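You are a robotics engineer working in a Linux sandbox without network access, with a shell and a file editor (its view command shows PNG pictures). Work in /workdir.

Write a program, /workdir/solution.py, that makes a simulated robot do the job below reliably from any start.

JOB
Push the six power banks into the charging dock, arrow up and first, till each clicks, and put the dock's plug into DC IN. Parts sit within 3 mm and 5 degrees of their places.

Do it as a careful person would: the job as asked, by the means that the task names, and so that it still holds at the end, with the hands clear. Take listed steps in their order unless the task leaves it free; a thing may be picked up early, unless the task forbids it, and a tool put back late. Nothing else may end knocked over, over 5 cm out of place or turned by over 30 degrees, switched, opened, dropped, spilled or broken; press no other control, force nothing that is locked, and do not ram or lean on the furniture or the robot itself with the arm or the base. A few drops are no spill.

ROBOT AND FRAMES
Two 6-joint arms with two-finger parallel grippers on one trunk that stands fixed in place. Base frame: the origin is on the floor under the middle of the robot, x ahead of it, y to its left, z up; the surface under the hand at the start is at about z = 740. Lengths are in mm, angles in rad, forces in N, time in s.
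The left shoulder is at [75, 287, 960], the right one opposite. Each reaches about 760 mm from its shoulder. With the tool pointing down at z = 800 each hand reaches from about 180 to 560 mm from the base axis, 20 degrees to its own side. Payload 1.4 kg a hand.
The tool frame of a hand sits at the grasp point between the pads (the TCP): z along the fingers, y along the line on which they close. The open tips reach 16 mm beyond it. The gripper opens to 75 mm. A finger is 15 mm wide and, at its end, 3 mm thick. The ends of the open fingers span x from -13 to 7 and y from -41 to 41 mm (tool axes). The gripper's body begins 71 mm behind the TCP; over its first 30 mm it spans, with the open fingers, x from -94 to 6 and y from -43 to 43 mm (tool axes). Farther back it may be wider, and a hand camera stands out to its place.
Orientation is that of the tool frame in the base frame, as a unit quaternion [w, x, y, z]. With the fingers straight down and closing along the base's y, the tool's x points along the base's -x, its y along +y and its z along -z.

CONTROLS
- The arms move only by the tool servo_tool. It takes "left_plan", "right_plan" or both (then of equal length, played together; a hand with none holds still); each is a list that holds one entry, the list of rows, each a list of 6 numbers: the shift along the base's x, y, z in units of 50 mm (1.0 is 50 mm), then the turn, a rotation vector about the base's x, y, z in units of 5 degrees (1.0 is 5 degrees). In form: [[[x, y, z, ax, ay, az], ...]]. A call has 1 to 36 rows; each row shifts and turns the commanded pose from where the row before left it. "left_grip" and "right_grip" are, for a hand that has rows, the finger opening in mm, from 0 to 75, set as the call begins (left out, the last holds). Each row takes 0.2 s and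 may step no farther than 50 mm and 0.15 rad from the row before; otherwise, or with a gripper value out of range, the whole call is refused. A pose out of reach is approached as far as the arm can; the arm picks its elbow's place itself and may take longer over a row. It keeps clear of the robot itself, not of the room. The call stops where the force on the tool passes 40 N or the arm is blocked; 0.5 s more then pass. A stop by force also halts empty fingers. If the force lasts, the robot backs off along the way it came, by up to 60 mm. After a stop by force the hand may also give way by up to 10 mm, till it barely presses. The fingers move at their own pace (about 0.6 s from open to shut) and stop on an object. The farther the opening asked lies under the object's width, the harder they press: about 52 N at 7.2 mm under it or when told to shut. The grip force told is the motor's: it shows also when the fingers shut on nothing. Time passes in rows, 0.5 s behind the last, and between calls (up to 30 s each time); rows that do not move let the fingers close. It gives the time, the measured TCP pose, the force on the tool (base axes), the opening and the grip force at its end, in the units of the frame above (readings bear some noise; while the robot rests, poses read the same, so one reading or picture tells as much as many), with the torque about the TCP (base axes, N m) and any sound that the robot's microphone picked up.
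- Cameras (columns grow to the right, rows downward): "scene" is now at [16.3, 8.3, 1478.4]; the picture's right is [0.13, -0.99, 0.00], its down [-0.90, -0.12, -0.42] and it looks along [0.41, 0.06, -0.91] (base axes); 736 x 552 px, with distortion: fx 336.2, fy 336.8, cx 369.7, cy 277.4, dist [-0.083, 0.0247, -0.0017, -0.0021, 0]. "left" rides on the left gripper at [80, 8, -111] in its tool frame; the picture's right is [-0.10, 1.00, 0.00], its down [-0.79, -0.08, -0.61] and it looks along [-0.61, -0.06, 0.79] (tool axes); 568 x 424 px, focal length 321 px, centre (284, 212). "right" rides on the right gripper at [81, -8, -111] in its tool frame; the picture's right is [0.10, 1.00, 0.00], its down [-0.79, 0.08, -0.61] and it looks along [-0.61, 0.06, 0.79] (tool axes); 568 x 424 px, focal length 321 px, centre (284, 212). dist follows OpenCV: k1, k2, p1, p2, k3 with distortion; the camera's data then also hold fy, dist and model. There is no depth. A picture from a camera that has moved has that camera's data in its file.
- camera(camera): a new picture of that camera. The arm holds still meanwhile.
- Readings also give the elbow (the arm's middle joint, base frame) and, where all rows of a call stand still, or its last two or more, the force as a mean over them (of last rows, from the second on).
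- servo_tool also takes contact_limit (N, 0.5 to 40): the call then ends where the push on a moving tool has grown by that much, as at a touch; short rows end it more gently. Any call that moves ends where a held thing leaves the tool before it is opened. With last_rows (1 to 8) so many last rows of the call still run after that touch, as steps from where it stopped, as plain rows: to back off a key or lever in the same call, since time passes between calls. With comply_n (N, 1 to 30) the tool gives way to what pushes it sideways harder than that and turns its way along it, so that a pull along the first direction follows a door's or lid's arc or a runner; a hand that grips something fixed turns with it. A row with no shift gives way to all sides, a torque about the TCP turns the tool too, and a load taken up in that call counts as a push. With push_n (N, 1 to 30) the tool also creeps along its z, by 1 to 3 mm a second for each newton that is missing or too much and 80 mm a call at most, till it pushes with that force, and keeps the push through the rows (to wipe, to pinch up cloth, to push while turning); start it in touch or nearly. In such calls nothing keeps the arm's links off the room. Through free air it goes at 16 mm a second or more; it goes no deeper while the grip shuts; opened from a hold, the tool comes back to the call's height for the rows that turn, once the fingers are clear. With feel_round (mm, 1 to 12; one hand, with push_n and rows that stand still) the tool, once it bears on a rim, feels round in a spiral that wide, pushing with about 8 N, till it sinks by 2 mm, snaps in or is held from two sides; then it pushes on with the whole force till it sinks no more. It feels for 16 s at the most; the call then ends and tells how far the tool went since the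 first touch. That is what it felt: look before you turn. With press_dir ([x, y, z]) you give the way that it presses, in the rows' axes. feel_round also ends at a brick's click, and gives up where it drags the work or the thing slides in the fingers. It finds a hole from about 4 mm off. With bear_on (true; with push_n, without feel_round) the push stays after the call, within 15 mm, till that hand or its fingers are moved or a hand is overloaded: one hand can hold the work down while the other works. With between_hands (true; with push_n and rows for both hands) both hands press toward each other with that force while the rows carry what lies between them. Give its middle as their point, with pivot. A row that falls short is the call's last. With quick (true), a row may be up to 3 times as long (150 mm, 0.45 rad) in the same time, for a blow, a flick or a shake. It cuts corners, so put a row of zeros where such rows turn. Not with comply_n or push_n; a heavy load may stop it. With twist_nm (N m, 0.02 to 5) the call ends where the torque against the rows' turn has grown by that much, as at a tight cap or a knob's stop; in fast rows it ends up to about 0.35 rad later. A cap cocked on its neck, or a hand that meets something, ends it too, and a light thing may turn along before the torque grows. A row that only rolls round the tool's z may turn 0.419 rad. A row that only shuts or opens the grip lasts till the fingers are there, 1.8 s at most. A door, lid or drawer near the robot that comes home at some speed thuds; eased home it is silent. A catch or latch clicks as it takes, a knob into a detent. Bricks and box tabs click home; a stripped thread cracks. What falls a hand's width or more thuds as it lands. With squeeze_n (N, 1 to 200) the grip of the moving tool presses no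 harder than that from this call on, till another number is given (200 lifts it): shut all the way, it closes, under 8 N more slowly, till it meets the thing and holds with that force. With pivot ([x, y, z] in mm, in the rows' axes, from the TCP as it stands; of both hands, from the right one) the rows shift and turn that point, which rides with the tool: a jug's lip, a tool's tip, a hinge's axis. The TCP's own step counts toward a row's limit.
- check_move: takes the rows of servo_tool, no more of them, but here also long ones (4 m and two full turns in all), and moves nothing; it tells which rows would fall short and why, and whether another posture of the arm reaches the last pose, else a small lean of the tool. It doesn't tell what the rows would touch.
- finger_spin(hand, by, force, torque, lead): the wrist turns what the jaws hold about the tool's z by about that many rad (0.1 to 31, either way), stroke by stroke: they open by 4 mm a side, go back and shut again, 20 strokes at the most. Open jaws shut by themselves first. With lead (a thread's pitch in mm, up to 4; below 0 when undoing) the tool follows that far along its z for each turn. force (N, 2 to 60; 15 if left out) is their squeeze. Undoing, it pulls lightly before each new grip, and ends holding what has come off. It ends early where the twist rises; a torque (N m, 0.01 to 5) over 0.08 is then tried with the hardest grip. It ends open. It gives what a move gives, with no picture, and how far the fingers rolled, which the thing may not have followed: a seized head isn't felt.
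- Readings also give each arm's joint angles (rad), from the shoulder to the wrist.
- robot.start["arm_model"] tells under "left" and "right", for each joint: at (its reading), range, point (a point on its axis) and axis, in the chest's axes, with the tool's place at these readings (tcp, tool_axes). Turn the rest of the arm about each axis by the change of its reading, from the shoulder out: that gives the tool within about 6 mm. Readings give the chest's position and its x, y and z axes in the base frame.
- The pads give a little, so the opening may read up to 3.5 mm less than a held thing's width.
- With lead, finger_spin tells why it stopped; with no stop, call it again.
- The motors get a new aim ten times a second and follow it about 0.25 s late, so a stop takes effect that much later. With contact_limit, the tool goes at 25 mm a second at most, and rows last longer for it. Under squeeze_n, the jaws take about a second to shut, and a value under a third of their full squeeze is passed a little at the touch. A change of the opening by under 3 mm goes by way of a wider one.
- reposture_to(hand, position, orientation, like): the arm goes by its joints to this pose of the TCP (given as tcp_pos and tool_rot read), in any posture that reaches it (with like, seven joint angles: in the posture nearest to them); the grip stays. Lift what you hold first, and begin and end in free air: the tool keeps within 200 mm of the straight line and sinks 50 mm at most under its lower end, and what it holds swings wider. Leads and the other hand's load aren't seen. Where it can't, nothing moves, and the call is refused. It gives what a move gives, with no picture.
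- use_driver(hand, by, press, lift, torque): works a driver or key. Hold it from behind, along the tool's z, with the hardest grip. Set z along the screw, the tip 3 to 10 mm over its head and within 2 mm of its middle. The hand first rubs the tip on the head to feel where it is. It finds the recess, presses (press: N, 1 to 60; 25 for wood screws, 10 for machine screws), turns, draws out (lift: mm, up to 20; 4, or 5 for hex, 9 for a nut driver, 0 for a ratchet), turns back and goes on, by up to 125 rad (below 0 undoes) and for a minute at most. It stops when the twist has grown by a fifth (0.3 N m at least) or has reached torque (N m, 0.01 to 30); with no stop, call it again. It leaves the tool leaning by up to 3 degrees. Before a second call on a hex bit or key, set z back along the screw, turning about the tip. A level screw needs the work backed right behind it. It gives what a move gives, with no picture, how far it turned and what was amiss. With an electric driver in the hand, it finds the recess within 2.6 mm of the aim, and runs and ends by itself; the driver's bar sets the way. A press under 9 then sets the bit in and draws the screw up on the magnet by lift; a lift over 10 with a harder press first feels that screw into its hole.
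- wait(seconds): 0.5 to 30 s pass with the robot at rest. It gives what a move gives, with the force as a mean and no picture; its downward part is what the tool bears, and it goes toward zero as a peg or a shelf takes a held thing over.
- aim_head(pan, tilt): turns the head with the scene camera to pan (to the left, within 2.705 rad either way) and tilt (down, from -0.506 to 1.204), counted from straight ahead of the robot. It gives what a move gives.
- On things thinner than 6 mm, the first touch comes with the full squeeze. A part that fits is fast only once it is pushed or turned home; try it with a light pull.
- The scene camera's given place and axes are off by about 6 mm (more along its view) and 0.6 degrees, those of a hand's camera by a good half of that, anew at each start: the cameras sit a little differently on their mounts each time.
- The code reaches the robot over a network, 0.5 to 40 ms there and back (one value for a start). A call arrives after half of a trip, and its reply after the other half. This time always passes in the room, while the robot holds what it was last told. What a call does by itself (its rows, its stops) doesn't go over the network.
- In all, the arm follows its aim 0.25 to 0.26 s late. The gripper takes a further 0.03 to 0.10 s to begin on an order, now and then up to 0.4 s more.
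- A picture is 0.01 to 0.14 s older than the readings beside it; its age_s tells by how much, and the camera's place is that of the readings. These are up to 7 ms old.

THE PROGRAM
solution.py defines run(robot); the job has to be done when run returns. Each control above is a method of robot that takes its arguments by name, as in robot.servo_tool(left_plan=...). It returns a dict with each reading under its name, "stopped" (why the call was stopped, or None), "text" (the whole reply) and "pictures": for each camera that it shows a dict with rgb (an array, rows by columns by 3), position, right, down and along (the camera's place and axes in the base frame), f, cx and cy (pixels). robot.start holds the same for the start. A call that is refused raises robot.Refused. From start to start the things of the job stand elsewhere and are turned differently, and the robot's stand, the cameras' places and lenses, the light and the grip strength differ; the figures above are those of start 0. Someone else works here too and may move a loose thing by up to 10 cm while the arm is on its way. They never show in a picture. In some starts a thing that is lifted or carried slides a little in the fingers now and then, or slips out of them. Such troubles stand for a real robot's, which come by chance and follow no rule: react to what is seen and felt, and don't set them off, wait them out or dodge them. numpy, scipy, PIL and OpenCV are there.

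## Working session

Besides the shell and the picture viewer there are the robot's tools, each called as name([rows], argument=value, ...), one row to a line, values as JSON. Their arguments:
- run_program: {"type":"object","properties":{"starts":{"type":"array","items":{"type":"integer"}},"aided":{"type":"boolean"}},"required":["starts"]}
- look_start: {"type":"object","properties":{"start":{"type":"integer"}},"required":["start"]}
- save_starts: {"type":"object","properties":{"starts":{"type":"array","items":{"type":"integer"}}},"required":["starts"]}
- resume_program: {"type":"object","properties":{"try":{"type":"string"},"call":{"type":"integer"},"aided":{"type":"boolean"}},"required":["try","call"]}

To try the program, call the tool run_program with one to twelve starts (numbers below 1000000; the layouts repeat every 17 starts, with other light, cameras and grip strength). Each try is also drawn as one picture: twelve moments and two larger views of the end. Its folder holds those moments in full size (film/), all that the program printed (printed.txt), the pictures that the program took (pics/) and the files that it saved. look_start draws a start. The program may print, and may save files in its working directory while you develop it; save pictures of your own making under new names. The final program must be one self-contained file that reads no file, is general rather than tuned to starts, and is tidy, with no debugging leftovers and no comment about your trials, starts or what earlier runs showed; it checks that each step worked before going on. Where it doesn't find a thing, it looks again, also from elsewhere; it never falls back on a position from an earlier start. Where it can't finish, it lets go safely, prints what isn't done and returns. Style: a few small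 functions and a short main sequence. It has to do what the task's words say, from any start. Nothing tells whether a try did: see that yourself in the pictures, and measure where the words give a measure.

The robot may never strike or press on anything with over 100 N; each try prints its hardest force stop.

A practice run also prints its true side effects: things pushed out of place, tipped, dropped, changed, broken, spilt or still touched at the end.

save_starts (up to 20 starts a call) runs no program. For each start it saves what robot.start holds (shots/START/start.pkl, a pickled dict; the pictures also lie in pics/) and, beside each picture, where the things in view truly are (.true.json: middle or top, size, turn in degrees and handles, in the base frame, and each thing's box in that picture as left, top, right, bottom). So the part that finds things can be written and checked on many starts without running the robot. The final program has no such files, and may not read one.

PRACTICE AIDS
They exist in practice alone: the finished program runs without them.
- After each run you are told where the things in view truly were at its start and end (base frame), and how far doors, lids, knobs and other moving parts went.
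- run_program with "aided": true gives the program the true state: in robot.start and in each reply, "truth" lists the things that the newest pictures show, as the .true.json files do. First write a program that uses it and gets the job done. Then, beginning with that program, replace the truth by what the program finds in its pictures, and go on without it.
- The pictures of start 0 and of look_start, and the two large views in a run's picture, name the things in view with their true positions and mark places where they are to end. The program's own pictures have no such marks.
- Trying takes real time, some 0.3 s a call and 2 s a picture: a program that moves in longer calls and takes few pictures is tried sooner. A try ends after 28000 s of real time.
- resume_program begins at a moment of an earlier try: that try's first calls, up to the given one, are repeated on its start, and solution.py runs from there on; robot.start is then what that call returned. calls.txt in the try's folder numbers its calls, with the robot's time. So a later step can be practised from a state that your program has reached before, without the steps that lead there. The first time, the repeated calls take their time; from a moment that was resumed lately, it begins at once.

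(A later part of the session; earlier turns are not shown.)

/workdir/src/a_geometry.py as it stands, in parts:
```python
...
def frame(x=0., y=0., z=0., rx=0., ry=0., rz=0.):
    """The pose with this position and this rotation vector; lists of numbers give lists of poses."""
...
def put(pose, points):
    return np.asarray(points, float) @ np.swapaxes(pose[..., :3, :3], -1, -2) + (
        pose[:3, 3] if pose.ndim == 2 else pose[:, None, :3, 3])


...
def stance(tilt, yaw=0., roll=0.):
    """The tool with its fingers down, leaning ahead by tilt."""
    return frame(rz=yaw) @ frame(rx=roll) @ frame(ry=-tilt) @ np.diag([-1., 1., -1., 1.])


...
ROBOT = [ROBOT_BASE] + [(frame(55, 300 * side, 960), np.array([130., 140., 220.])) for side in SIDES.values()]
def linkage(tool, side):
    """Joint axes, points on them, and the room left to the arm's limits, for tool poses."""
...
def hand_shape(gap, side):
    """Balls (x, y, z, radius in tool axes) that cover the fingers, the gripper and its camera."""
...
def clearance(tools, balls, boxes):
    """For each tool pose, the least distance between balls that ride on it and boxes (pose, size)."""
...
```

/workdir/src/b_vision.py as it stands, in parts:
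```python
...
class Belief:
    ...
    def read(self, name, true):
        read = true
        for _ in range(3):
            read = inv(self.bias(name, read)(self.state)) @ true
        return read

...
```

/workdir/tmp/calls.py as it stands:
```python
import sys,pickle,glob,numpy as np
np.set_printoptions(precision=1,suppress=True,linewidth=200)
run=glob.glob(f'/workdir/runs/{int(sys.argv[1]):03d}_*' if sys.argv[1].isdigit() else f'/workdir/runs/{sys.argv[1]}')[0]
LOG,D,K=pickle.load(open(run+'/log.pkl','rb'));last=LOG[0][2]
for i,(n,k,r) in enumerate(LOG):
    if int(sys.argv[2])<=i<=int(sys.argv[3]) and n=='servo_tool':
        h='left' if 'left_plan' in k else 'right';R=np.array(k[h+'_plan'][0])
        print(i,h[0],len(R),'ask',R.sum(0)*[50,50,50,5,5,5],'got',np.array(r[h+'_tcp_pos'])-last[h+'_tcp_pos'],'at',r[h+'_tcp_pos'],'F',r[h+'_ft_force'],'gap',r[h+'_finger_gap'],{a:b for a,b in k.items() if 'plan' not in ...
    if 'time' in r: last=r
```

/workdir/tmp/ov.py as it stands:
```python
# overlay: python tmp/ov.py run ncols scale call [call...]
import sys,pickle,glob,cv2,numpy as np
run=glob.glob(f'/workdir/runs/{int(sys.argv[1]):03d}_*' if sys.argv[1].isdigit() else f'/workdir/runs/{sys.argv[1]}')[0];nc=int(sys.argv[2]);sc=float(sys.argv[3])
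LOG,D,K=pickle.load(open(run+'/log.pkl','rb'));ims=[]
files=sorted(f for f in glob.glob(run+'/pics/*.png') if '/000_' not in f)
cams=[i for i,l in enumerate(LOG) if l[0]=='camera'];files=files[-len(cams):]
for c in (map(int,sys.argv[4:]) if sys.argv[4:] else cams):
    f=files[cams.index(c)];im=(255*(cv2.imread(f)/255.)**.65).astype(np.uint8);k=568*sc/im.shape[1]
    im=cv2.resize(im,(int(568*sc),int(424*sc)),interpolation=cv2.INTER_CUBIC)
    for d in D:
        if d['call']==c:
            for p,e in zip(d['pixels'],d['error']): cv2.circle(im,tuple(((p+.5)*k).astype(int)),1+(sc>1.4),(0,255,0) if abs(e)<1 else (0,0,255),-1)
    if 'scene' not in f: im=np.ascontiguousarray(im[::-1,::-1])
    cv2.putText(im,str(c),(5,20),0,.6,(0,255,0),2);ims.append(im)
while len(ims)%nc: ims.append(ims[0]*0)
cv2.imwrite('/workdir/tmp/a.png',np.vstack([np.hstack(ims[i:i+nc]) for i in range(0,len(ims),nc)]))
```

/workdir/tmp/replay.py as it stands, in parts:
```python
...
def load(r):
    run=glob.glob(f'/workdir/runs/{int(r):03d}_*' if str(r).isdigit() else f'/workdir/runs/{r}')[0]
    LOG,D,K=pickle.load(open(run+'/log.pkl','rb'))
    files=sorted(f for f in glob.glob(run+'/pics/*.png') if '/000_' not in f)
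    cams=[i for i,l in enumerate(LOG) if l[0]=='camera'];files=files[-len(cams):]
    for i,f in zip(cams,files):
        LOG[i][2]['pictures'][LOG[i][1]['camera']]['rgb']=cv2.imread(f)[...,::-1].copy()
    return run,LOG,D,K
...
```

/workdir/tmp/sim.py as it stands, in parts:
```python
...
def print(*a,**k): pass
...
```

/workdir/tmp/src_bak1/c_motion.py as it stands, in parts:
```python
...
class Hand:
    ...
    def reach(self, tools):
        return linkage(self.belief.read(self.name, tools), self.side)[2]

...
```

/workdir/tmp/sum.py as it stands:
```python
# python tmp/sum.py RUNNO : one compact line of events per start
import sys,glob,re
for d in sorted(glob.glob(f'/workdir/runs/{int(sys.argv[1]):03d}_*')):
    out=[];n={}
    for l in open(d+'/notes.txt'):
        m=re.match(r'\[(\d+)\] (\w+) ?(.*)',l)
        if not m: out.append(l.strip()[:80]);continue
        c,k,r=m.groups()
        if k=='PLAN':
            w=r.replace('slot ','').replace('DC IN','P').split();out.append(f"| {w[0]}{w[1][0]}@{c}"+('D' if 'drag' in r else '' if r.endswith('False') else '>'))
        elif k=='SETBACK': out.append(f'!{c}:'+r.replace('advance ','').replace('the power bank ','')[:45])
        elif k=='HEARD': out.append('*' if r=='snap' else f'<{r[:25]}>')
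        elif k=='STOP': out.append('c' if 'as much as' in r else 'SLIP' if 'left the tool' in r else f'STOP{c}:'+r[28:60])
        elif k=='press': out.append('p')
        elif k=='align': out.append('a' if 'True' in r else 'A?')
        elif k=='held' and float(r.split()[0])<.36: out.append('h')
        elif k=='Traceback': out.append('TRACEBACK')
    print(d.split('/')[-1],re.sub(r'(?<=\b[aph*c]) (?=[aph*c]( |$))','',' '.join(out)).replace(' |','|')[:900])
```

run_program(starts=[68,69,70,71,72,73,74,75,76,77,78,79])

```text
start 68: the program ran to its end; ended at 776 s after 280 calls; force stops 0; side effects: none; picture: runs/024_start68/film.png
truly, at the start (base frame, mm): rental power bank middle [438.0, 203.0, 749.0], turned -77.0 degrees; rental power bank middle [498.0, 333.0, 749.0], turned -100.0 degrees; rental power bank middle [277.0, 131.0, 749.0], turned -50.0 degrees; rental power bank middle [327.0, 329.0, 749.0], turned -119.0 degrees; rental power bank middle [212.0, -15.0, 749.0], turned -13.0 degrees; rental power bank middle [344.0, -48.0, 749.0], turned -169.0 degrees; dock plug middle [365.0, -269.0, 747.0], turned -89.0 degrees; dock cord middle [415.0, -390.0, 743.0]; dock leaflet middle [654.0, -19.0, 873.0], turned -81.0 degrees
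truly, at the end (base frame, mm): rental power bank middle [421.0, -28.0, 774.0], turned -90.0 degrees; rental power bank middle [421.0, 50.0, 822.0], turned -90.0 degrees; rental power bank middle [421.0, -28.0, 822.0], turned -90.0 degrees; rental power bank middle [421.0, -106.0, 774.0], turned -90.0 degrees; rental power bank middle [421.0, -106.0, 822.0], turned -90.0 degrees; rental power bank middle [421.0, 50.0, 774.0], turned -90.0 degrees; dock plug middle [395.0, -172.0, 799.0], turned -90.0 degrees; dock cord middle [434.0, -332.0, 753.0]
All six power banks and the plug have clicked home.

start 69: the program ran to its end; ended at 549 s after 234 calls; force stops 0; side effects: none; picture: runs/024_start69/film.png
truly, at the start (base frame, mm): rental power bank middle [393.0, 520.0, 749.0], turned -19.0 degrees; rental power bank middle [291.0, 556.0, 749.0], turned -41.0 degrees; rental power bank middle [348.0, 308.0, 749.0], turned -35.0 degrees; rental power bank middle [292.0, 435.0, 749.0], turned -47.0 degrees; rental power bank middle [541.0, 160.0, 749.0], turned 35.0 degrees; rental power bank middle [502.0, 61.0, 749.0], turned -109.0 degrees; dock plug middle [657.0, 108.0, 747.0], turned -49.0 degrees
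truly, at the end (base frame, mm): rental power bank middle [494.0, 313.0, 774.0], turned -45.0 degrees; rental power bank middle [494.0, 313.0, 822.0], turned -45.0 degrees; rental power bank middle [439.0, 368.0, 774.0], turned -45.0 degrees; rental power bank middle [549.0, 258.0, 822.0], turned -45.0 degrees; rental power bank middle [549.0, 258.0, 774.0], turned -45.0 degrees; rental power bank middle [439.0, 368.0, 822.0], turned -45.0 degrees; dock plug middle [578.0, 193.0, 798.0], turned -45.0 degrees
advance: the power bank has left the fingers
All six power banks and the plug have clicked home.

start 70: the program ran to its end; ended at 470 s after 187 calls; force stops 0; side effects: none; picture: runs/024_start70/film.png
truly, at the start (base frame, mm): rental power bank middle [516.0, 50.0, 749.0], turned -83.0 degrees; rental power bank middle [515.0, 234.0, 749.0], turned -134.0 degrees; rental power bank middle [336.0, 47.0, 749.0], turned -59.0 degrees; rental power bank middle [359.0, 215.0, 749.0], turned -85.0 degrees; rental power bank middle [366.0, -108.0, 749.0], turned 14.0 degrees; rental power bank middle [377.0, -302.0, 749.0], turned -179.0 degrees; dock plug middle [457.0, -386.0, 747.0], turned -87.0 degrees; dock cord middle [513.0, -501.0, 743.0]
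truly, at the end (base frame, mm): rental power bank middle [521.0, -50.0, 774.0], turned -90.0 degrees; rental power bank middle [515.0, 234.0, 749.0], turned -134.0 degrees; rental power bank middle [521.0, -50.0, 822.0], turned -90.0 degrees; rental power bank middle [521.0, -128.0, 822.0], turned -90.0 degrees; rental power bank middle [521.0, -128.0, 774.0], turned -90.0 degrees; rental power bank middle [521.0, -206.0, 774.0], turned -90.0 degrees; dock plug middle [495.0, -272.0, 798.0], turned -89.0 degrees
teach: the left arm falls short of its way
teach: the left arm falls short of its way
advance: no power bank is within reach
advance: no power bank is within reach
advance: no power bank is within reach
advance: no power bank is within reach
advance: no power bank is within reach
advance: no power bank is within reach
advance: no power bank is within reach
advance: no power bank is within reach
advance: no power bank is within reach
advance: no power bank is within reach
park: the left arm falls short of its way
Not done: slot 6

start 71: the program ran to its end; ended at 741 s after 285 calls; force stops 0; side effects: none; picture: runs/024_start71/film.png
truly, at the start (base frame, mm): rental power bank middle [421.0, 156.0, 749.0], turned -96.0 degrees; rental power bank middle [451.0, 267.0, 749.0], turned -101.0 degrees; rental power bank middle [317.0, 73.0, 749.0], turned -85.0 degrees; rental power bank middle [231.0, 210.0, 749.0], turned -75.0 degrees; rental power bank middle [311.0, -90.0, 749.0], turned -33.0 degrees; rental power bank middle [316.0, -239.0, 749.0], turned -174.0 degrees; dock plug middle [412.0, -346.0, 747.0], turned -95.0 degrees; dock leaflet middle [623.0, -14.0, 873.0], turned -91.0 degrees; dock cord middle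 [426.0, -447.0, 743.0]
truly, at the end (base frame, mm): rental power bank middle [421.0, 0.0, 822.0], turned -90.0 degrees; rental power bank middle [421.0, -78.0, 822.0], turned -90.0 degrees; rental power bank middle [421.0, 0.0, 774.0], turned -90.0 degrees; rental power bank middle [421.0, -156.0, 822.0], turned -90.0 degrees; rental power bank middle [421.0, -78.0, 774.0], turned -90.0 degrees; rental power bank middle [421.0, -156.0, 774.0], turned -90.0 degrees; dock plug middle [395.0, -222.0, 799.0], turned -90.0 degrees; dock cord middle [435.0, -381.0, 753.0]
advance: the power bank does not lie as it seemed to
advance: the power bank does not lie as it seemed to
All six power banks and the plug have clicked home.

start 72: the program ran to its end; ended at 665 s after 237 calls; force stops 0; side effects: none; picture: runs/024_start72/film.png
truly, at the start (base frame, mm): rental power bank middle [524.0, 91.0, 749.0], turned -100.0 degrees; rental power bank middle [519.0, 241.0, 749.0], turned -107.0 degrees; rental power bank middle [361.0, -25.0, 749.0], turned -83.0 degrees; rental power bank middle [296.0, 176.0, 749.0], turned -95.0 degrees; rental power bank middle [272.0, -136.0, 749.0], turned -6.0 degrees; rental power bank middle [396.0, -145.0, 749.0], turned -175.0 degrees; dock plug middle [472.0, -395.0, 747.0], turned -94.0 degrees; dock cord middle [478.0, -496.0, 743.0]
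truly, at the end (base frame, mm): rental power bank middle [471.0, -206.0, 774.0], turned -90.0 degrees; rental power bank middle [471.0, -128.0, 822.0], turned -90.0 degrees; rental power bank middle [471.0, -128.0, 774.0], turned -90.0 degrees; rental power bank middle [471.0, -206.0, 822.0], turned -90.0 degrees; rental power bank middle [471.0, -50.0, 822.0], turned -90.0 degrees; rental power bank middle [471.0, -50.0, 774.0], turned -90.0 degrees; dock plug middle [445.0, -272.0, 799.0], turned -90.0 degrees; dock cord middle [485.0, -430.0, 753.0]
All six power banks and the plug have clicked home.

start 73: the program ran to its end; ended at 705 s after 274 calls; force stops 0; side effects: none; picture: runs/024_start73/film.png
truly, at the start (base frame, mm): rental power bank middle [424.0, 58.0, 749.0], turned -71.0 degrees; rental power bank middle [406.0, 190.0, 749.0], turned -91.0 degrees; rental power bank middle [275.0, -7.0, 749.0], turned -82.0 degrees; rental power bank middle [240.0, 170.0, 749.0], turned -115.0 degrees; rental power bank middle [223.0, -129.0, 749.0], turned 11.0 degrees; rental power bank middle [244.0, -322.0, 749.0], turned 154.0 degrees; dock plug middle [422.0, -384.0, 747.0], turned -92.0 degrees; dock cord middle [428.0, -493.0, 743.0]
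truly, at the end (base frame, mm): rental power bank middle [421.0, -50.0, 774.0], turned -90.0 degrees; rental power bank middle [421.0, -128.0, 774.0], turned -90.0 degrees; rental power bank middle [421.0, -206.0, 774.0], turned -90.0 degrees; rental power bank middle [421.0, -206.0, 822.0], turned -90.0 degrees; rental power bank middle [421.0, -50.0, 822.0], turned -90.0 degrees; rental power bank middle [421.0, -128.0, 822.0], turned -90.0 degrees; dock plug middle [395.0, -272.0, 798.0], turned -90.0 degrees; dock cord middle [434.0, -432.0, 752.0]
All six power banks and the plug have clicked home.

start 74: the program ran to its end; ended at 477 s after 192 calls; force stops 0; side effects: none; picture: runs/024_start74/film.png
truly, at the start (base frame, mm): rental power bank middle [569.0, 288.0, 749.0], turned -101.0 degrees; rental power bank middle [534.0, 412.0, 749.0], turned -107.0 degrees; rental power bank middle [330.0, 241.0, 749.0], turned -55.0 degrees; rental power bank middle [382.0, 375.0, 749.0], turned -90.0 degrees; rental power bank middle [375.0, 95.0, 749.0], turned -24.0 degrees; rental power bank middle [392.0, -78.0, 749.0], turned -157.0 degrees; dock plug middle [466.0, -215.0, 747.0], turned -92.0 degrees; dock cord middle [514.0, -309.0, 743.0]
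truly, at the end (base frame, mm): rental power bank middle [521.0, -6.0, 774.0], turned -90.0 degrees; rental power bank middle [521.0, 72.0, 822.0], turned -90.0 degrees; rental power bank middle [521.0, -6.0, 822.0], turned -90.0 degrees; rental power bank middle [521.0, 150.0, 822.0], turned -90.0 degrees; rental power bank middle [521.0, 72.0, 774.0], turned -90.0 degrees; rental power bank middle [521.0, 150.0, 774.0], turned -90.0 degrees; dock plug middle [495.0, -72.0, 798.0], turned -89.0 degrees
advance: the power bank does not lie as it seemed to
All six power banks and the plug have clicked home.

start 75: the program ran to its end; ended at 597 s after 233 calls; force stops 0; side effects: none; picture: runs/024_start75/film.png
truly, at the start (base frame, mm): rental power bank middle [543.0, 132.0, 749.0], turned -54.0 degrees; rental power bank middle [614.0, 242.0, 749.0], turned -111.0 degrees; rental power bank middle [388.0, 77.0, 749.0], turned -50.0 degrees; rental power bank middle [398.0, 256.0, 749.0], turned -83.0 degrees; rental power bank middle [399.0, -64.0, 749.0], turned -26.0 degrees; rental power bank middle [403.0, -203.0, 749.0], turned -166.0 degrees; dock plug middle [512.0, -332.0, 747.0], turned -97.0 degrees
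truly, at the end (base frame, mm): rental power bank middle [521.0, 0.0, 774.0], turned -90.0 degrees; rental power bank middle [521.0, -78.0, 822.0], turned -90.0 degrees; rental power bank middle [521.0, 0.0, 822.0], turned -90.0 degrees; rental power bank middle [521.0, -156.0, 822.0], turned -90.0 degrees; rental power bank middle [521.0, -78.0, 774.0], turned -90.0 degrees; rental power bank middle [521.0, -156.0, 774.0], turned -90.0 degrees; dock plug middle [495.0, -222.0, 799.0], turned -90.0 degrees
All six power banks and the plug have clicked home.

start 76: the program ran to its end; ended at 756 s after 292 calls; force stops 0; side effects: none; picture: runs/024_start76/film.png
truly, at the start (base frame, mm): rental power bank middle [523.0, 188.0, 749.0], turned -116.0 degrees; rental power bank middle [519.0, 295.0, 749.0], turned -76.0 degrees; rental power bank middle [220.0, 112.0, 749.0], turned -70.0 degrees; rental power bank middle [365.0, 361.0, 749.0], turned -100.0 degrees; rental power bank middle [299.0, -16.0, 749.0], turned 22.0 degrees; rental power bank middle [368.0, -215.0, 749.0], turned -142.0 degrees; dock plug middle [419.0, -312.0, 747.0], turned -88.0 degrees; dock cord middle [427.0, -403.0, 743.0]
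truly, at the end (base frame, mm): rental power bank middle [421.0, -106.0, 774.0], turned -90.0 degrees; rental power bank middle [421.0, 50.0, 822.0], turned -90.0 degrees; rental power bank middle [421.0, -106.0, 822.0], turned -90.0 degrees; rental power bank middle [421.0, -28.0, 822.0], turned -90.0 degrees; rental power bank middle [421.0, -28.0, 774.0], turned -90.0 degrees; rental power bank middle [421.0, 50.0, 774.0], turned -90.0 degrees; dock plug middle [396.0, -173.0, 798.0], turned -88.0 degrees; dock cord middle [435.0, -329.0, 752.0]
advance: the power bank has left the fingers
All six power banks and the plug have clicked home.

start 77: the program ran to its end; ended at 733 s after 287 calls; force stops 0; side effects: none; picture: runs/024_start77/film.png
truly, at the start (base frame, mm): rental power bank middle [448.0, 142.0, 749.0], turned -89.0 degrees; rental power bank middle [493.0, 283.0, 749.0], turned -96.0 degrees; rental power bank middle [227.0, 87.0, 749.0], turned -73.0 degrees; rental power bank middle [363.0, 298.0, 749.0], turned -71.0 degrees; rental power bank middle [327.0, -150.0, 749.0], turned -8.0 degrees; rental power bank middle [237.0, -174.0, 749.0], turned -164.0 degrees; dock plug middle [429.0, -382.0, 747.0], turned -87.0 degrees; dock cord middle [429.0, -461.0, 743.0]
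truly, at the end (base frame, mm): rental power bank middle [421.0, -78.0, 774.0], turned -90.0 degrees; rental power bank middle [421.0, 0.0, 822.0], turned -90.0 degrees; rental power bank middle [421.0, -156.0, 822.0], turned -90.0 degrees; rental power bank middle [421.0, -156.0, 774.0], turned -90.0 degrees; rental power bank middle [421.0, 0.0, 774.0], turned -90.0 degrees; rental power bank middle [421.0, -78.0, 822.0], turned -90.0 degrees; dock plug middle [394.0, -222.0, 799.0], turned -90.0 degrees; dock cord middle [437.0, -376.0, 752.0]
advance: the power bank has left the fingers
advance: the power bank does not lie as it seemed to
All six power banks and the plug have clicked home.

start 78: the program ran to its end; ended at 499 s after 195 calls; force stops 0; side effects: none; picture: runs/024_start78/film.png
truly, at the start (base frame, mm): rental power bank middle [494.0, 261.0, 749.0], turned -98.0 degrees; rental power bank middle [587.0, 355.0, 749.0], turned -112.0 degrees; rental power bank middle [368.0, 166.0, 749.0], turned -63.0 degrees; rental power bank middle [318.0, 325.0, 749.0], turned -81.0 degrees; rental power bank middle [382.0, -87.0, 749.0], turned -18.0 degrees; rental power bank middle [275.0, -46.0, 749.0], turned -147.0 degrees; dock plug middle [462.0, -261.0, 747.0], turned -93.0 degrees; dock cord middle [475.0, -352.0, 743.0]
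truly, at the end (base frame, mm): rental power bank middle [471.0, -56.0, 774.0], turned -90.0 degrees; rental power bank middle [471.0, 100.0, 822.0], turned -90.0 degrees; rental power bank middle [471.0, 22.0, 774.0], turned -90.0 degrees; rental power bank middle [471.0, -56.0, 822.0], turned -90.0 degrees; rental power bank middle [471.0, 100.0, 774.0], turned -90.0 degrees; rental power bank middle [471.0, 22.0, 822.0], turned -90.0 degrees; dock plug middle [445.0, -122.0, 798.0], turned -90.0 degrees
advance: the left arm falls short of its way
advance: the left arm falls short of its way
All six power banks and the plug have clicked home.

start 79: the program ran to its end; ended at 541 s after 220 calls; force stops 0; side effects: none; picture: runs/024_start79/film.png
truly, at the start (base frame, mm): rental power bank middle [538.0, 130.0, 749.0], turned -120.0 degrees; rental power bank middle [591.0, 255.0, 749.0], turned -115.0 degrees; rental power bank middle [285.0, 61.0, 749.0], turned -82.0 degrees; rental power bank middle [394.0, 272.0, 749.0], turned -130.0 degrees; rental power bank middle [363.0, -92.0, 749.0], turned -5.0 degrees; rental power bank middle [309.0, -294.0, 749.0], turned -172.0 degrees; dock plug middle [466.0, -394.0, 747.0], turned -97.0 degrees; dock cord middle [476.0, -462.0, 743.0]
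truly, at the end (base frame, mm): rental power bank middle [471.0, 0.0, 774.0], turned -90.0 degrees; rental power bank middle [471.0, -78.0, 822.0], turned -90.0 degrees; rental power bank middle [471.0, -156.0, 822.0], turned -90.0 degrees; rental power bank middle [471.0, 0.0, 822.0], turned -90.0 degrees; rental power bank middle [471.0, -78.0, 774.0], turned -90.0 degrees; rental power bank middle [471.0, -156.0, 774.0], turned -90.0 degrees; dock plug middle [445.0, -222.0, 799.0], turned -89.0 degrees; dock cord middle [486.0, -376.0, 752.0]
All six power banks and the plug have clicked home.
```

```bash
cd /workdir; python tmp/sum.py 24 | cut -c1-420; cat tmp/t30.py; python tmp/calls.py 024_start70 1 14
```

```text
024_start68 | 1l@16>| 1l@33 aa| 1l@51 * p| 2l@63 aaa| 2l@83 * p| 3l@95 aaac| 3l@116 * p| 4l@128 aa* p| 5l@149>| 5r@166 aapc* p| 6r@190D c| 6r@197 aa| 6l@215 * p| Pr@227 aaaappaaaaappaap* p
024_start69 | 1l@16> SLIP !24:has left the fingers | 1l@33 aa* p| 2l@54>| 2l@71 aaa| 2l@92 * p| 3l@104 aa* p| 4l@125 aaac* p| 5l@151 aa| 5l@170 * p| 6l@182 aa| 6l@200 * p| Pl@212 aa* pp
024_start70 !8:teach the left arm falls short of its way  !13:teach the left arm falls short of its way | 1r@20 aa* p| 2r@41 aa* p| 3r@63 aaa* p| 4r@87 aa* p| 5r@107 aaa| 5r@124 * p !135:no power bank is within reach  !138:no power bank is within reach  !141:no power bank is within reach  !144:no power bank is within reach  !147:no power bank is within reach  !150:no power bank is within reach  !153:no power bank is 
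024_start71 | 1r@16>| 1l@37 aaa| 1l@58 * p| 2r@74 aa| 2l@93 * p| 3l@105 !109:does not lie as it seemed to | 3r@114 !118:does not lie as it seemed to | 3l@127 aa| 3l@147 * p| 4l@159 aaa* p| 5l@183 aaa* p| 6l@207>| 6r@224 aaa| 6l@244 * p| Pr@256 aaa* pp
024_start72 | 1l@16 aaa* p| 2l@40 aa| 2l@58 * p| 3r@70 aa* p| 4r@91 aa* p| 5l@112 aaa* p| 6r@135>| 6r@152 aa| 6r@171 * p| Pr@183 aappa A? appaapaa A? aa* pp
024_start73 | 1l@16 aaaa| 1l@39 * p| 2l@55 aaa| 2l@75 * p| 3l@87>| 3r@105 aaaa| 3r@129 cpcpcp| 3r@143 * p| 4r@155 aa* p| 5l@176 aacp* p| 6l@197>| 6r@214 aapcpcp| 6r@238 * p| Pr@250 aaa* pp
024_start74 | 1l@16 !20:does not lie as it seemed to | 1l@25 aaa* p| 2r@48 aaa* p| 3l@72 aa* p| 4l@93 aaa* p| 5l@117 aa* p| 6l@138 aa| 6l@156 * p| Pr@168 haaa* pp
024_start75 | 1l@16 aaa| 1l@36 * p| 2r@48 A? aaa* p| 3r@78 aacpcpcp| 3r@103 * p| 4l@115 aaa* p| 5l@139 aaa* p| 6l@163 aaaaa* p| Pr@195 aappaaa* pp
024_start76 | 1l@16>| 1l@33 aa| 1l@53 * p| 2r@65 aa| 2l@83 * p| 3l@95> SLIP !105:has left the fingers | 3l@114>| 3r@131 aa| 3r@149 * p| 4l@161 aaa* p| 5l@185 aa* p| 6r@206D c| 6l@213>| 6r@230 aaaaaa| 6l@256 * p| Pr@268 aaa* pp
024_start77 | 1r@16 SLIP !26:has left the fingers | 1r@31 aaa| 1l@52 * p| 2r@64 aa| 2l@83 * p| 3l@95 !99:does not lie as it seemed to | 3l@108 aa| 3r@129 c* p| 4l@141 aa* p| 5r@163 aaa| 5l@183 * p| 6r@195> c| 6r@212 aaa| 6l@238 * p| Pr@250 aaaaaap* p
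024_start78 | 1r@16 aa* p| 2r@37 aaa* p| 3l@62 aaa* p| 4l@86 aaa* p| 5l@109 aa| 5l@127 * p| 6l@139 aa !156:the left arm falls short of its way  !159:the left arm falls short of its way | 6r@162 * p| Pr@174 aa* pp
024_start79 | 1l@16 aaaaaa* p| 2r@47 aaaa* p| 3l@75 aa* p| 4l@98 aaaa* p| 5l@126 aaa* p| 6r@150> c| 6r@167 aaacpcpc* p| Pr@196 aaap* p
import sys,glob,pickle
exec("".join(open(f).read() for f in sorted(glob.glob('/workdir/src/[a-c]_*.py'))))
np.set_printoptions(precision=2,suppress=True,linewidth=200)
LOG,D,K=pickle.load(open(glob.glob('/workdir/runs/'+sys.argv[1])[0]+'/log.pkl','rb'))
for h in SIDES: print(h,[j['range'] for j in LOG[0][2]['arm_model'][h]['joints']] if 'joints' in LOG[0][2]['arm_model'][h] else LOG[0][2]['arm_model'][h].keys())
for c in map(int,sys.argv[2:]):
    n,k,r=LOG[c];h='left' if 'left_plan' in k else 'right'
    w,x,y,z=r[h+'_tool_rot'];T=frame(*r[h+'_tcp_pos'],*Rotation.from_quat([x,y,z,w]).as_rotvec(degrees=True))
    print(c,h,r[h+'_joint angles'],'room',linkage(T,SIDES[h])[2],'own',[clearance(T[None],hand_shape(52,SIDES[h]),[b])[0].round() for b in ROBOT],'elbow',r[h+'_elbow'],'cam',put(T,[86,8,-123]))
print(r['text'][:900])
1 l 20 ask [-84.4 248.  196.8 -47.4  -5.1  83.8] got [-85.1 248.6 195.7] at [169.3, 520.6, 1018.9] F [-2.5, -4.1, -2.7] gap 75.0 {'left_grip': 75.0}  t 5.1
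2 r 11 ask [-143.8 -281.8    1.8   -0.3   -0.1  -40.1] got [-144.6 -280.2    3.4] at [169.3, -518.5, 1021.6] F [-1.5, 3.7, -1.9] gap 75.4 {'right_grip': 75.0}  t 7.9
4 l 21 ask [ 230.8 -577.9 -108.6    0.7  -12.6  -71.3] got [ 229.  -576.7 -108.8] at [398.5, -55.9, 910.1] F [6.9, -7.1, 1.6] gap 75.0 {}  t 14.9
6 l 3 ask [ -4.6 -23.2 -12.2   1.1  -7.6   7. ] got [ -3.3 -25.1 -11.4] at [395.2, -81.0, 898.7] F [-2.9, 4.2, -1.2] gap 75.0 {}  t 17.6
8 l 24 ask [-232.   583.4  137.5  -13.5   20.7   58.7] got [-228.6  550.1  129.4] at [166.6, 469.1, 1028.1] F [-0.3, -1.4, -1.2] gap 75.0 {'left_grip': 75.0}  t 30.4
9 l 22 ask [ 223.8 -481.  -114.6    4.7   -1.9  -75.9] got [ 222.5 -479.1 -112.1] at [389.1, -10.0, 916.0] F [0.6, 0.0, 1.5] gap 75.0 {}  t 41.6
11 l 6 ask [  9.3 -79.7  -3.2  -5.9 -13.7  19. ] got [  8.7 -80.9  -3.7] at [397.8, -90.9, 912.3] F [-1.6, 1.7, 0.5] gap 75.0 {}  t 44.5
13 l 28 ask [-236.2  596.4  122.3  -18.1   17.6   57.9] got [-229.1  568.3  116.1] at [168.7, 477.4, 1028.4] F [-1.1, -2.6, -2.2] gap 75.0 {'left_grip': 75.0}  t 54.3
14 r 17 ask [ 240.9  438.4 -107.9   -6.4  -10.4   14.8] got [ 241.2  436.3 -109.3] at [410.7, -82.6, 912.4] F [-1.4, -1.3, 1.4] gap 75.4 {}  t 58.5
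```

```bash
cd /workdir && python tmp/t30.py 024_start70 1 8 13; python tmp/calls.py 024_start78 152 160;  python tmp/t30.py 024_start78 156 159; python - <<'EOF'
import pickle,glob
LOG,D,K=pickle.load(open('/workdir/runs/024_start70/log.pkl','rb'))
print(LOG[-2][2]['text'][:700]);print(LOG[-3][2]['text'][:700])
EOF
```

```text
left dict_keys(['at', 'range', 'point', 'axis', 'slides', 'tcp', 'tool_axes'])
right dict_keys(['at', 'range', 'point', 'axis', 'slides', 'tcp', 'tool_axes'])
1 left [-1.047, 0.061, 0.0, 1.607, 1.47, 1.573, -0.349] room 3.8199413979653776 own [np.float64(159.0), np.float64(103.0), np.float64(684.0)] elbow [77.7, 330.4, 1224.1] cam [  98.2   470.92 1141.64]
8 left [-0.974, -0.093, 0.0, 1.721, 1.529, 1.506, -0.417] room 0.4391683839087926 own [np.float64(156.0), np.float64(82.0), np.float64(650.0)] elbow [58.8, 297.7, 1223.0] cam [  83.85  436.43 1149.24]
13 left [-1.028, -0.044, 0.0, 1.679, 1.531, 1.504, -0.222] room 0.3219106990481856 own [np.float64(159.0), np.float64(79.0), np.float64(642.0)] elbow [65.0, 305.6, 1225.5] cam [  97.86  427.59 1151.24]
time: 54.3
left_tcp_pos: [168.7, 477.4, 1028.4]
left_tool_rot: [0.01, -0.392, 0.919, -0.034]
left_ft_force: [-1.1, -2.6, -2.2]
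left_moment: [0.01, -0.03, -0.02]
left_finger_gap: 75.0
left_gripper_force: 0.0
left_joint angles: [-1.028, -0.044, 0.0, 1.679, 1.531, 1.504, -0.222]
left_elbow: [65.0, 305.6, 1225.5]
left hand out of reach, approached as far as the arm can: row 25 (row 25: joint 4 at its end (1 is at the shoulder); short by 6.0 mm and 0.052 rad)
right_tcp_pos: [169.5, -518.9, 1021.7]
right_tool_rot: [-0.002, 0.342, 0.94, -0.001]
right_ft_force: [0.3, -1.0, -0.5]
right_moment: [0.0, 0.01, -0.05]
right_finger_gap: 75.4
right_gripper_force: 0.1
right_joint angles: [-1.044, 0.063, 0.0, 1.595, 1.484, 1.576, -0.346]
right_elbow: [78.0, -332.8, 1224.8]
left joints allow a turn about the tool's z of: [0.873, -1.222]
chest position: [0.0, 0.1, 959.9]
chest axes: [[1.0, 0.0, 0.0], [0.0, 1
153 l 8 ask [20.2  1.2  1.4  0.2  0.  -0. ] got [18.   1.7  0.9] at [373.7, -63.5, 837.8] F [-4.5, 4.0, -2.6] gap 51.8 {'contact_limit': 12}  t 384.2
154 l 8 ask [28.3  0.2  0.5  0.  -0.1  0.1] got [29.4 -1.5  1.3] at [403.1, -65.0, 839.1] F [-5.5, 5.3, -4.0] gap 51.8 {'contact_limit': 15}  t 386.3
155 l 4 ask [-1.1 -1.2  0.3 -0.6  0.4 -0.2] got [-0.3  0.6  0. ] at [402.8, -64.4, 839.1] F [-3.0, 3.1, -0.7] gap 64.5 {'left_grip': 65.0}  t 387.6
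156 l 5 ask [-0.3  0.4 36.   0.   0.  -0. ] got [13.9 -9.4 18.2] at [416.7, -73.8, 857.3] F [1.5, -1.4, -2.5] gap 64.5 {}  t 388.8
157 l 5 ask [-0.3  0.2 25.  -0.  -0.  -0. ] got [ 0.4 -2.5 14.3] at [417.1, -76.3, 871.6] F [-2.1, 2.5, 0.1] gap 64.5 {}  t 389.9
158 r 2 ask [ 0.  0.  0. -0. -0.  0.] got [0. 0. 0.] at [175.7, -525.3, 1018.0] F [0.4, -1.1, -0.4] gap 74.6 {}  t 390.9
159 l 22 ask [-240.   600.5  148.3    5.1    5.7   40.7] got [-257.   614.4  148.1] at [160.1, 538.1, 1019.8] F [-1.5, -1.8, -1.8] gap 74.8 {'left_grip': 75.0}  t 396.4
160 l 2 ask [ 0.  0.  0. -0. -0. -0.] got [0.1 0.  0. ] at [160.2, 538.1, 1019.8] F [-0.8, -2.9, -1.5] gap 74.8 {}  t 397.4
left dict_keys(['at', 'range', 'point', 'axis', 'slides', 'tcp', 'tool_axes'])
right dict_keys(['at', 'range', 'point', 'axis', 'slides', 'tcp', 'tool_axes'])
156 left [0.744, 1.281, 0.0, 0.274, 1.464, 1.557, 0.787] room 0.07419254042739946 own [np.float64(177.0), np.float64(331.0), np.float64(243.0)] elbow [262.3, 113.8, 1036.1] cam [320.67 -58.62 971.91]
159 left [-1.077, 0.113, 0.0, 1.552, 1.478, 1.637, -0.318] room 3.2808336865678394 own [np.float64(166.0), np.float64(113.0), np.float64(694.0)] elbow [83.8, 343.7, 1223.1] cam [  99.57  481.1  1145.01]
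time: 396.4
left_tcp_pos: [160.1, 538.1, 1019.8]
left_tool_rot: [-0.022, -0.371, 0.928, 0.024]
left_ft_force: [-1.5, -1.8, -1.8]
left_moment: [0.01, -0.01, -0.02]
left_finger_gap: 74.8
left_gripper_force: 0.0
left_joint angles: [-1.077, 0.113, 0.0, 1.552, 1.478, 1.637, -0.318]
left_elbow: [83.8, 343.7, 1223.1]
right_tcp_pos: [175.7, -525.3, 1018.0]
right_tool_rot: [0.015, 0.354, 0.935, -0.011]
right_ft_force: [0.4, 0.0, -0.5]
right_moment: [-0.02, 0.02, 0.0]
right_finger_gap: 74.6
right_gripper_force: 0.0
right_joint angles: [-1.042, 0.059, 0.0, 1.606, 1.436, 1.569, -0.319]
right_elbow: [78.7, -331.9, 1224.5]
left joints allow a turn about the tool's z of: [1.745, -2.443]
chest position: [0.1, 0.1, 959.9]
chest axes: [[1.0, 0.0, 0.0], [0.0, 1.0, 0.0], [0.0, 0.0, 1.0]]
head pan, tilt: [-0.098, 1.18]
time: 469.6
left_tcp_pos: [168.2, 479.7, 1027.3]
left_tool_rot: [0.004, -0.385, 0.922, -0.033]
left_ft_force: [-0.9, -1.1, -0.2]
left_moment: [-0.01, 0.01, -0.02]
left_finger_gap: 75.0
left_gripper_force: 0.1
left_joint angles: [-1.026, -0.031, 0.0, 1.672, 1.532, 1.511, -0.236]
left_elbow: [65.2, 310.0, 1224.9]
right_tcp_pos: [166.4, -509.4, 1019.2]
right_tool_rot: [-0.022, 0.332, 0.943, 0.02]
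right_ft_force: [-1.5, 2.4, -0.7]
right_moment: [-0.02, -0.03, 0.0]
right_finger_gap: 74.9
right_gripper_force: 0.1
right_joint angles: [-1.037, 0.075, 0.0, 1.602, 1.524, 1.569, -0.358]
right_elbow: [78.2, -333.5, 1219.9]
right joints allow a turn about the tool's z of: [1.92, -1.047]
chest position: [
time: 466.0
left_tcp_pos: [168.1, 479.7, 1027.3]
left_tool_rot: [0.004, -0.385, 0.922, -0.033]
left_ft_force: [-1.5, -1.2, -2.1]
left_moment: [-0.01, -0.01, -0.01]
left_finger_gap: 75.0
left_gripper_force: 0.0
left_joint angles: [-1.026, -0.031, 0.0, 1.672, 1.532, 1.511, -0.236]
left_elbow: [65.2, 310.0, 1224.9]
left hand out of reach, approached as far as the arm can: row 1 (row 1: joint 4 at its end (1 is at the shoulder); short by 7.0 mm and 0.052 rad)
right_tcp_pos: [465.4, -275.3, 832.9]
right_tool_rot: [0.296, -0.023, 0.955, -0.001]
right_ft_force: [1.1, 0.2, -0.8]
right_moment: [0.02, -0.06, 0.03]
right_finger_gap: 26.7
right_gripper_force: 0.1
right_joint angles: [0.07, 0.333, 0.0, 2
```

```bash
cd /workdir && python - <<'EOF'
import glob
exec("".join(open(f).read() for f in sorted(glob.glob('/workdir/src/[a-c]_*.py'))))
np.set_printoptions(precision=1,suppress=True,linewidth=200)
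for x,y,z,t,yaw in [(170,520,1020,0,40),(170,520,1020,10,40),(180,540,1020,10,40),(185,545,1020,12,50),(190,555,1020,15,50),(170,520,990,0,40),(180,540,1000,10,50),(175,545,1010,12,55)]:
    T=frame(x,y,z)@stance(t,yaw)
    ax,pts,room=linkage(T,1)
    print(x,y,z,t,yaw,'room',round(room,1),'own',[clearance(T[None],hand_shape(75,1),[b])[0].round() for b in ROBOT],'elbow',pts[2],'wrist',pts[4],'cam',put(T,[86,8,-123]))
EOF
python tmp/ov.py 024_start69 2 1 16 19; ls runs/024_start69/pics/*scene.png | head -3
```

```text
170 520 1020 0 40 room 3.4 own [np.float64(158.0), np.float64(103.0), np.float64(684.0)] elbow [  78.7  332.4 1223.4] wrist [ 203.7  548.3 1186.3] cam [  99.   470.8 1143. ]
170 520 1020 10 40 room 11.6 own [np.float64(159.0), np.float64(83.0), np.float64(669.0)] elbow [  59.3  298.7 1223.1] wrist [ 181.1  529.3 1191.4] cam [  83.6  458.  1126.2]
180 540 1020 10 40 room 11.8 own [np.float64(169.0), np.float64(101.0), np.float64(689.0)] elbow [  69.7  318.4 1224. ] wrist [ 191.1  549.3 1191.4] cam [  93.6  478.  1126.2]
185 545 1020 12 50 room 14.3 own [np.float64(177.0), np.float64(88.0), np.float64(677.0)] elbow [  68.9  317.1 1224. ] wrist [ 190.4  551.5 1191.8] cam [ 108.4  466.1 1122.4]
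190 555 1020 15 50 room 17.3 own [np.float64(185.0), np.float64(91.0), np.float64(683.0)] elbow [  68.1  316.  1224. ] wrist [ 189.7  554.6 1192. ] cam [ 110.   472.1 1116.6]
170 520 990 0 40 room 10.2 own [np.float64(131.0), np.float64(89.0), np.float64(681.0)] elbow [  77.4  330.1 1223.6] wrist [ 203.7  548.3 1156.3] cam [  99.   470.8 1113. ]
180 540 1000 10 50 room 16.9 own [np.float64(157.0), np.float64(80.0), np.float64(674.0)] elbow [  68.5  316.4 1224. ] wrist [ 189.3  551.1 1171.4] cam [ 105.7  463.9 1106.2]
175 545 1010 12 55 room 16.7 own [np.float64(168.0), np.float64(78.0), np.float64(670.0)] elbow [  65.8  312.1 1223.9] wrist [ 179.9  551.9 1181.8] cam [ 105.5  459.7 1112.4]
runs/024_start69/pics/000_scene.png
runs/024_start69/pics/004_scene.png
runs/024_start69/pics/020_scene.pngTraceback (most recent call last):
  File "/workdir/tmp/ov.py", line 8, in <module>
    f=files[cams.index(c)];im=(255*(cv2.imread(f)/255.)**.65).astype(np.uint8);k=568*sc/im.shape[1]
            ~~~~~~~~~~^^^
ValueError: 19 is not in list
```

View /workdir/tmp/a.png

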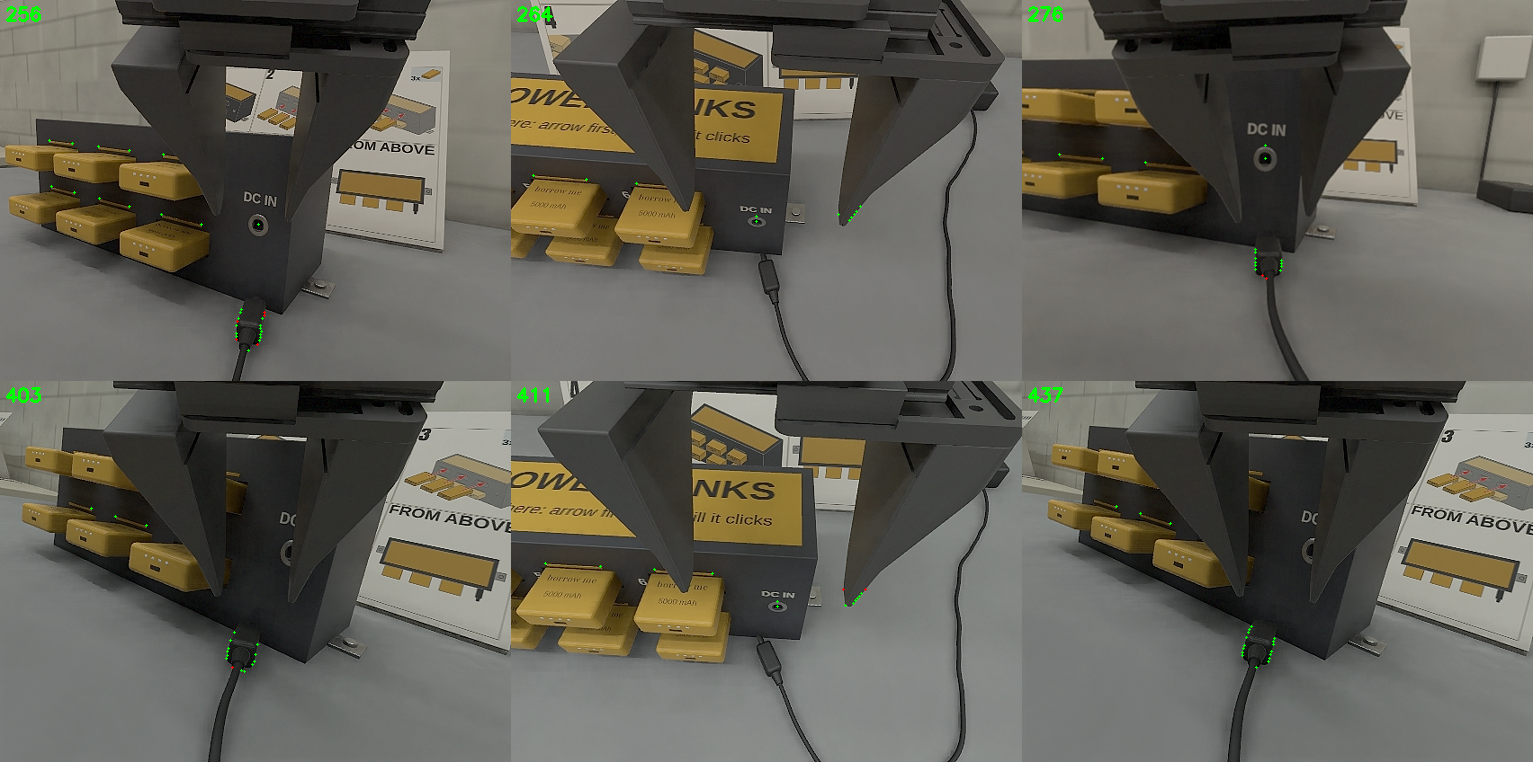

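View /workdir/runs/024_start69/pics/020_scene.png

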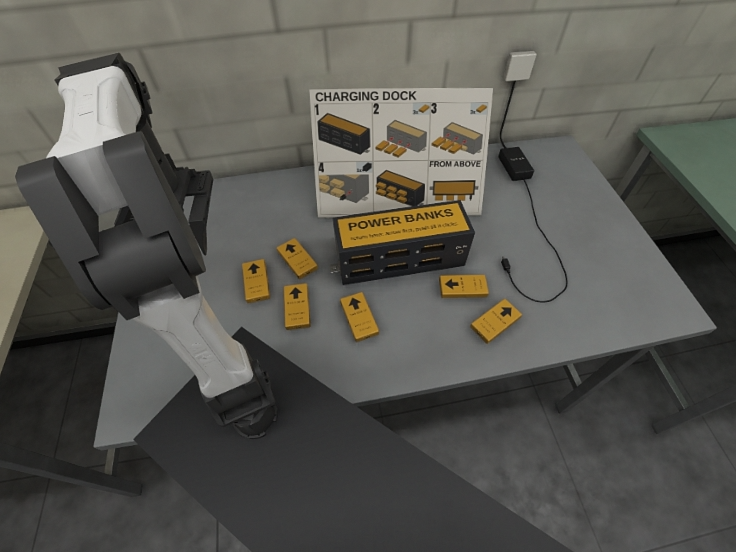

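```bash
cd /workdir && python - <<'EOF'
import pickle,glob,re
# which calls ever reported "out of reach" in recent runs, and how badly
for d in sorted(glob.glob('/workdir/runs/02[0-4]_*')):
    try: LOG,D,K=pickle.load(open(d+'/log.pkl','rb'))
    except Exception as e: continue
    o=[]
    for c,(n,k,r) in enumerate(LOG):
        t=r.get('text','')
        m=re.search(r'(left|right) hand out of reach.*',t)
        if m:
            s=m.group(0);h=m.group(1);p=r[h+'_tcp_pos']
            why=re.search(r'\(row \d+: (.{0,28})',s);sh=re.findall(r'short by ([\d.]+) mm and ([\d.]+)',s)
            o.append(f"{c}{h[0]}{'P' if p[2]>990 else ''}:{why.group(1)[:14] if why else s[40:90]} {sh[-1] if sh else ''}")
    print(d[-11:],o[:8],len(o))
EOF
```

```text
020_start25 [] 0
020_start37 ["13rP:joint 4 at its ('10.0', '0.035')", "15rP:joint 4 at its ('8.0', '0.017')", "32rP:joint 4 at its ('6.0', '0.017')", "39rP:joint 4 at its ('4.0', '0.017')", "72rP:joint 4 at its ('8.0', '0.017')", "96rP:joint 4 at its ('5.0', '0.017')", "109rP:joint 4 at its ('5.0', '0.017')", "131rP:joint 4 at its ('4.0', '0.017')"] 17
020_start39 ["68l:the arm can't  ('5.0', '0.017')", "69l:the arm can't  ('6.0', '0.087')", "70l:the arm can't  ('6.0', '0.07')", "87r:the arm would  ('5.0', '0.017')", "88r:the arm would  ('4.0', '0.017')", "89r:the arm would  ('5.0', '0.017')", "90r:the arm would  ('4.0', '0.017')", "91r:the arm would  ('3.0', '0.017')"] 56
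020_start51 [] 0
021_start19 ["14lP:joint 4 at its ('4.0', '0.017')", "45lP:joint 4 at its ('3.0', '0.017')", "92lP:joint 4 at its ('4.0', '0.017')", "136lP:joint 4 at its ('4.0', '0.017')", "168lP:joint 4 at its ('4.0', '0.0')"] 5
021_start21 [] 0
021_start24 [] 0
021_start26 [] 0
021_start35 [] 0
021_start56 [] 0
022_start28 ["69rP:joint 4 at its ('15.0', '0.087')", "90rP:joint 4 at its ('3.0', '0.052')", "111rP:joint 4 at its ('7.0', '0.035')", "132rP:joint 4 at its ('8.0', '0.105')", "153rP:joint 4 at its ('3.0', '0.052')", "174rP:joint 4 at its ('13.0', '0.105')", "195rP:joint 4 at its ('9.0', '0.035')", "216rP:joint 4 at its ('4.0', '0.052')"] 49
022_start29 ["184lP:joint 4 at its ('3.0', '0.052')", "202lP:joint 4 at its ('24.0', '0.087')", "220lP:joint 4 at its ('3.0', '0.052')", "238lP:joint 4 at its ('3.0', '0.052')", "256lP:joint 4 at its ('15.0', '0.07')"] 5
022_start31 [] 0
022_start32 [] 0
023_start61 [] 0
023_start62 ["13rP:joint 4 at its ('5.0', '0.017')", "36rP:joint 4 at its ('4.0', '0.017')", "52rP:joint 4 at its ('8.0', '0.035')", "78rP:joint 4 at its ('4.0', '0.017')", "125rP:joint 4 at its ('5.0', '0.017')", "146rP:joint 4 at its ('6.0', '0.017')", "215rP:joint 4 at its ('3.0', '0.0')"] 7
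023_start63 [] 0
023_start66 [] 0
024_start68 [] 0
024_start69 [] 0
024_start70 ["8lP:joint 4 at its ('10.0', '0.035')", "13lP:joint 4 at its ('6.0', '0.052')", "185lP:joint 4 at its ('7.0', '0.052')"] 3
024_start71 ["13rP:joint 4 at its ('8.0', '0.035')", "15rP:joint 4 at its ('5.0', '0.035')", "32rP:joint 4 at its ('7.0', '0.017')", "58rP:joint 4 at its ('7.0', '0.017')", "93rP:joint 4 at its ('5.0', '0.017')", "104rP:joint 4 at its ('5.0', '0.017')", "113rP:joint 4 at its ('3.0', '0.017')", "147rP:joint 4 at its ('7.0', '0.017')"] 15
024_start72 [] 0
024_start73 [] 0
024_start74 [] 0
024_start75 [] 0
024_start76 [] 0
024_start77 [] 0
024_start78 ["156l:joint 4 at its ('7.0', '0.0')", "157l:joint 4 at its ('7.0', '0.0')"] 2
024_start79 [] 0
```

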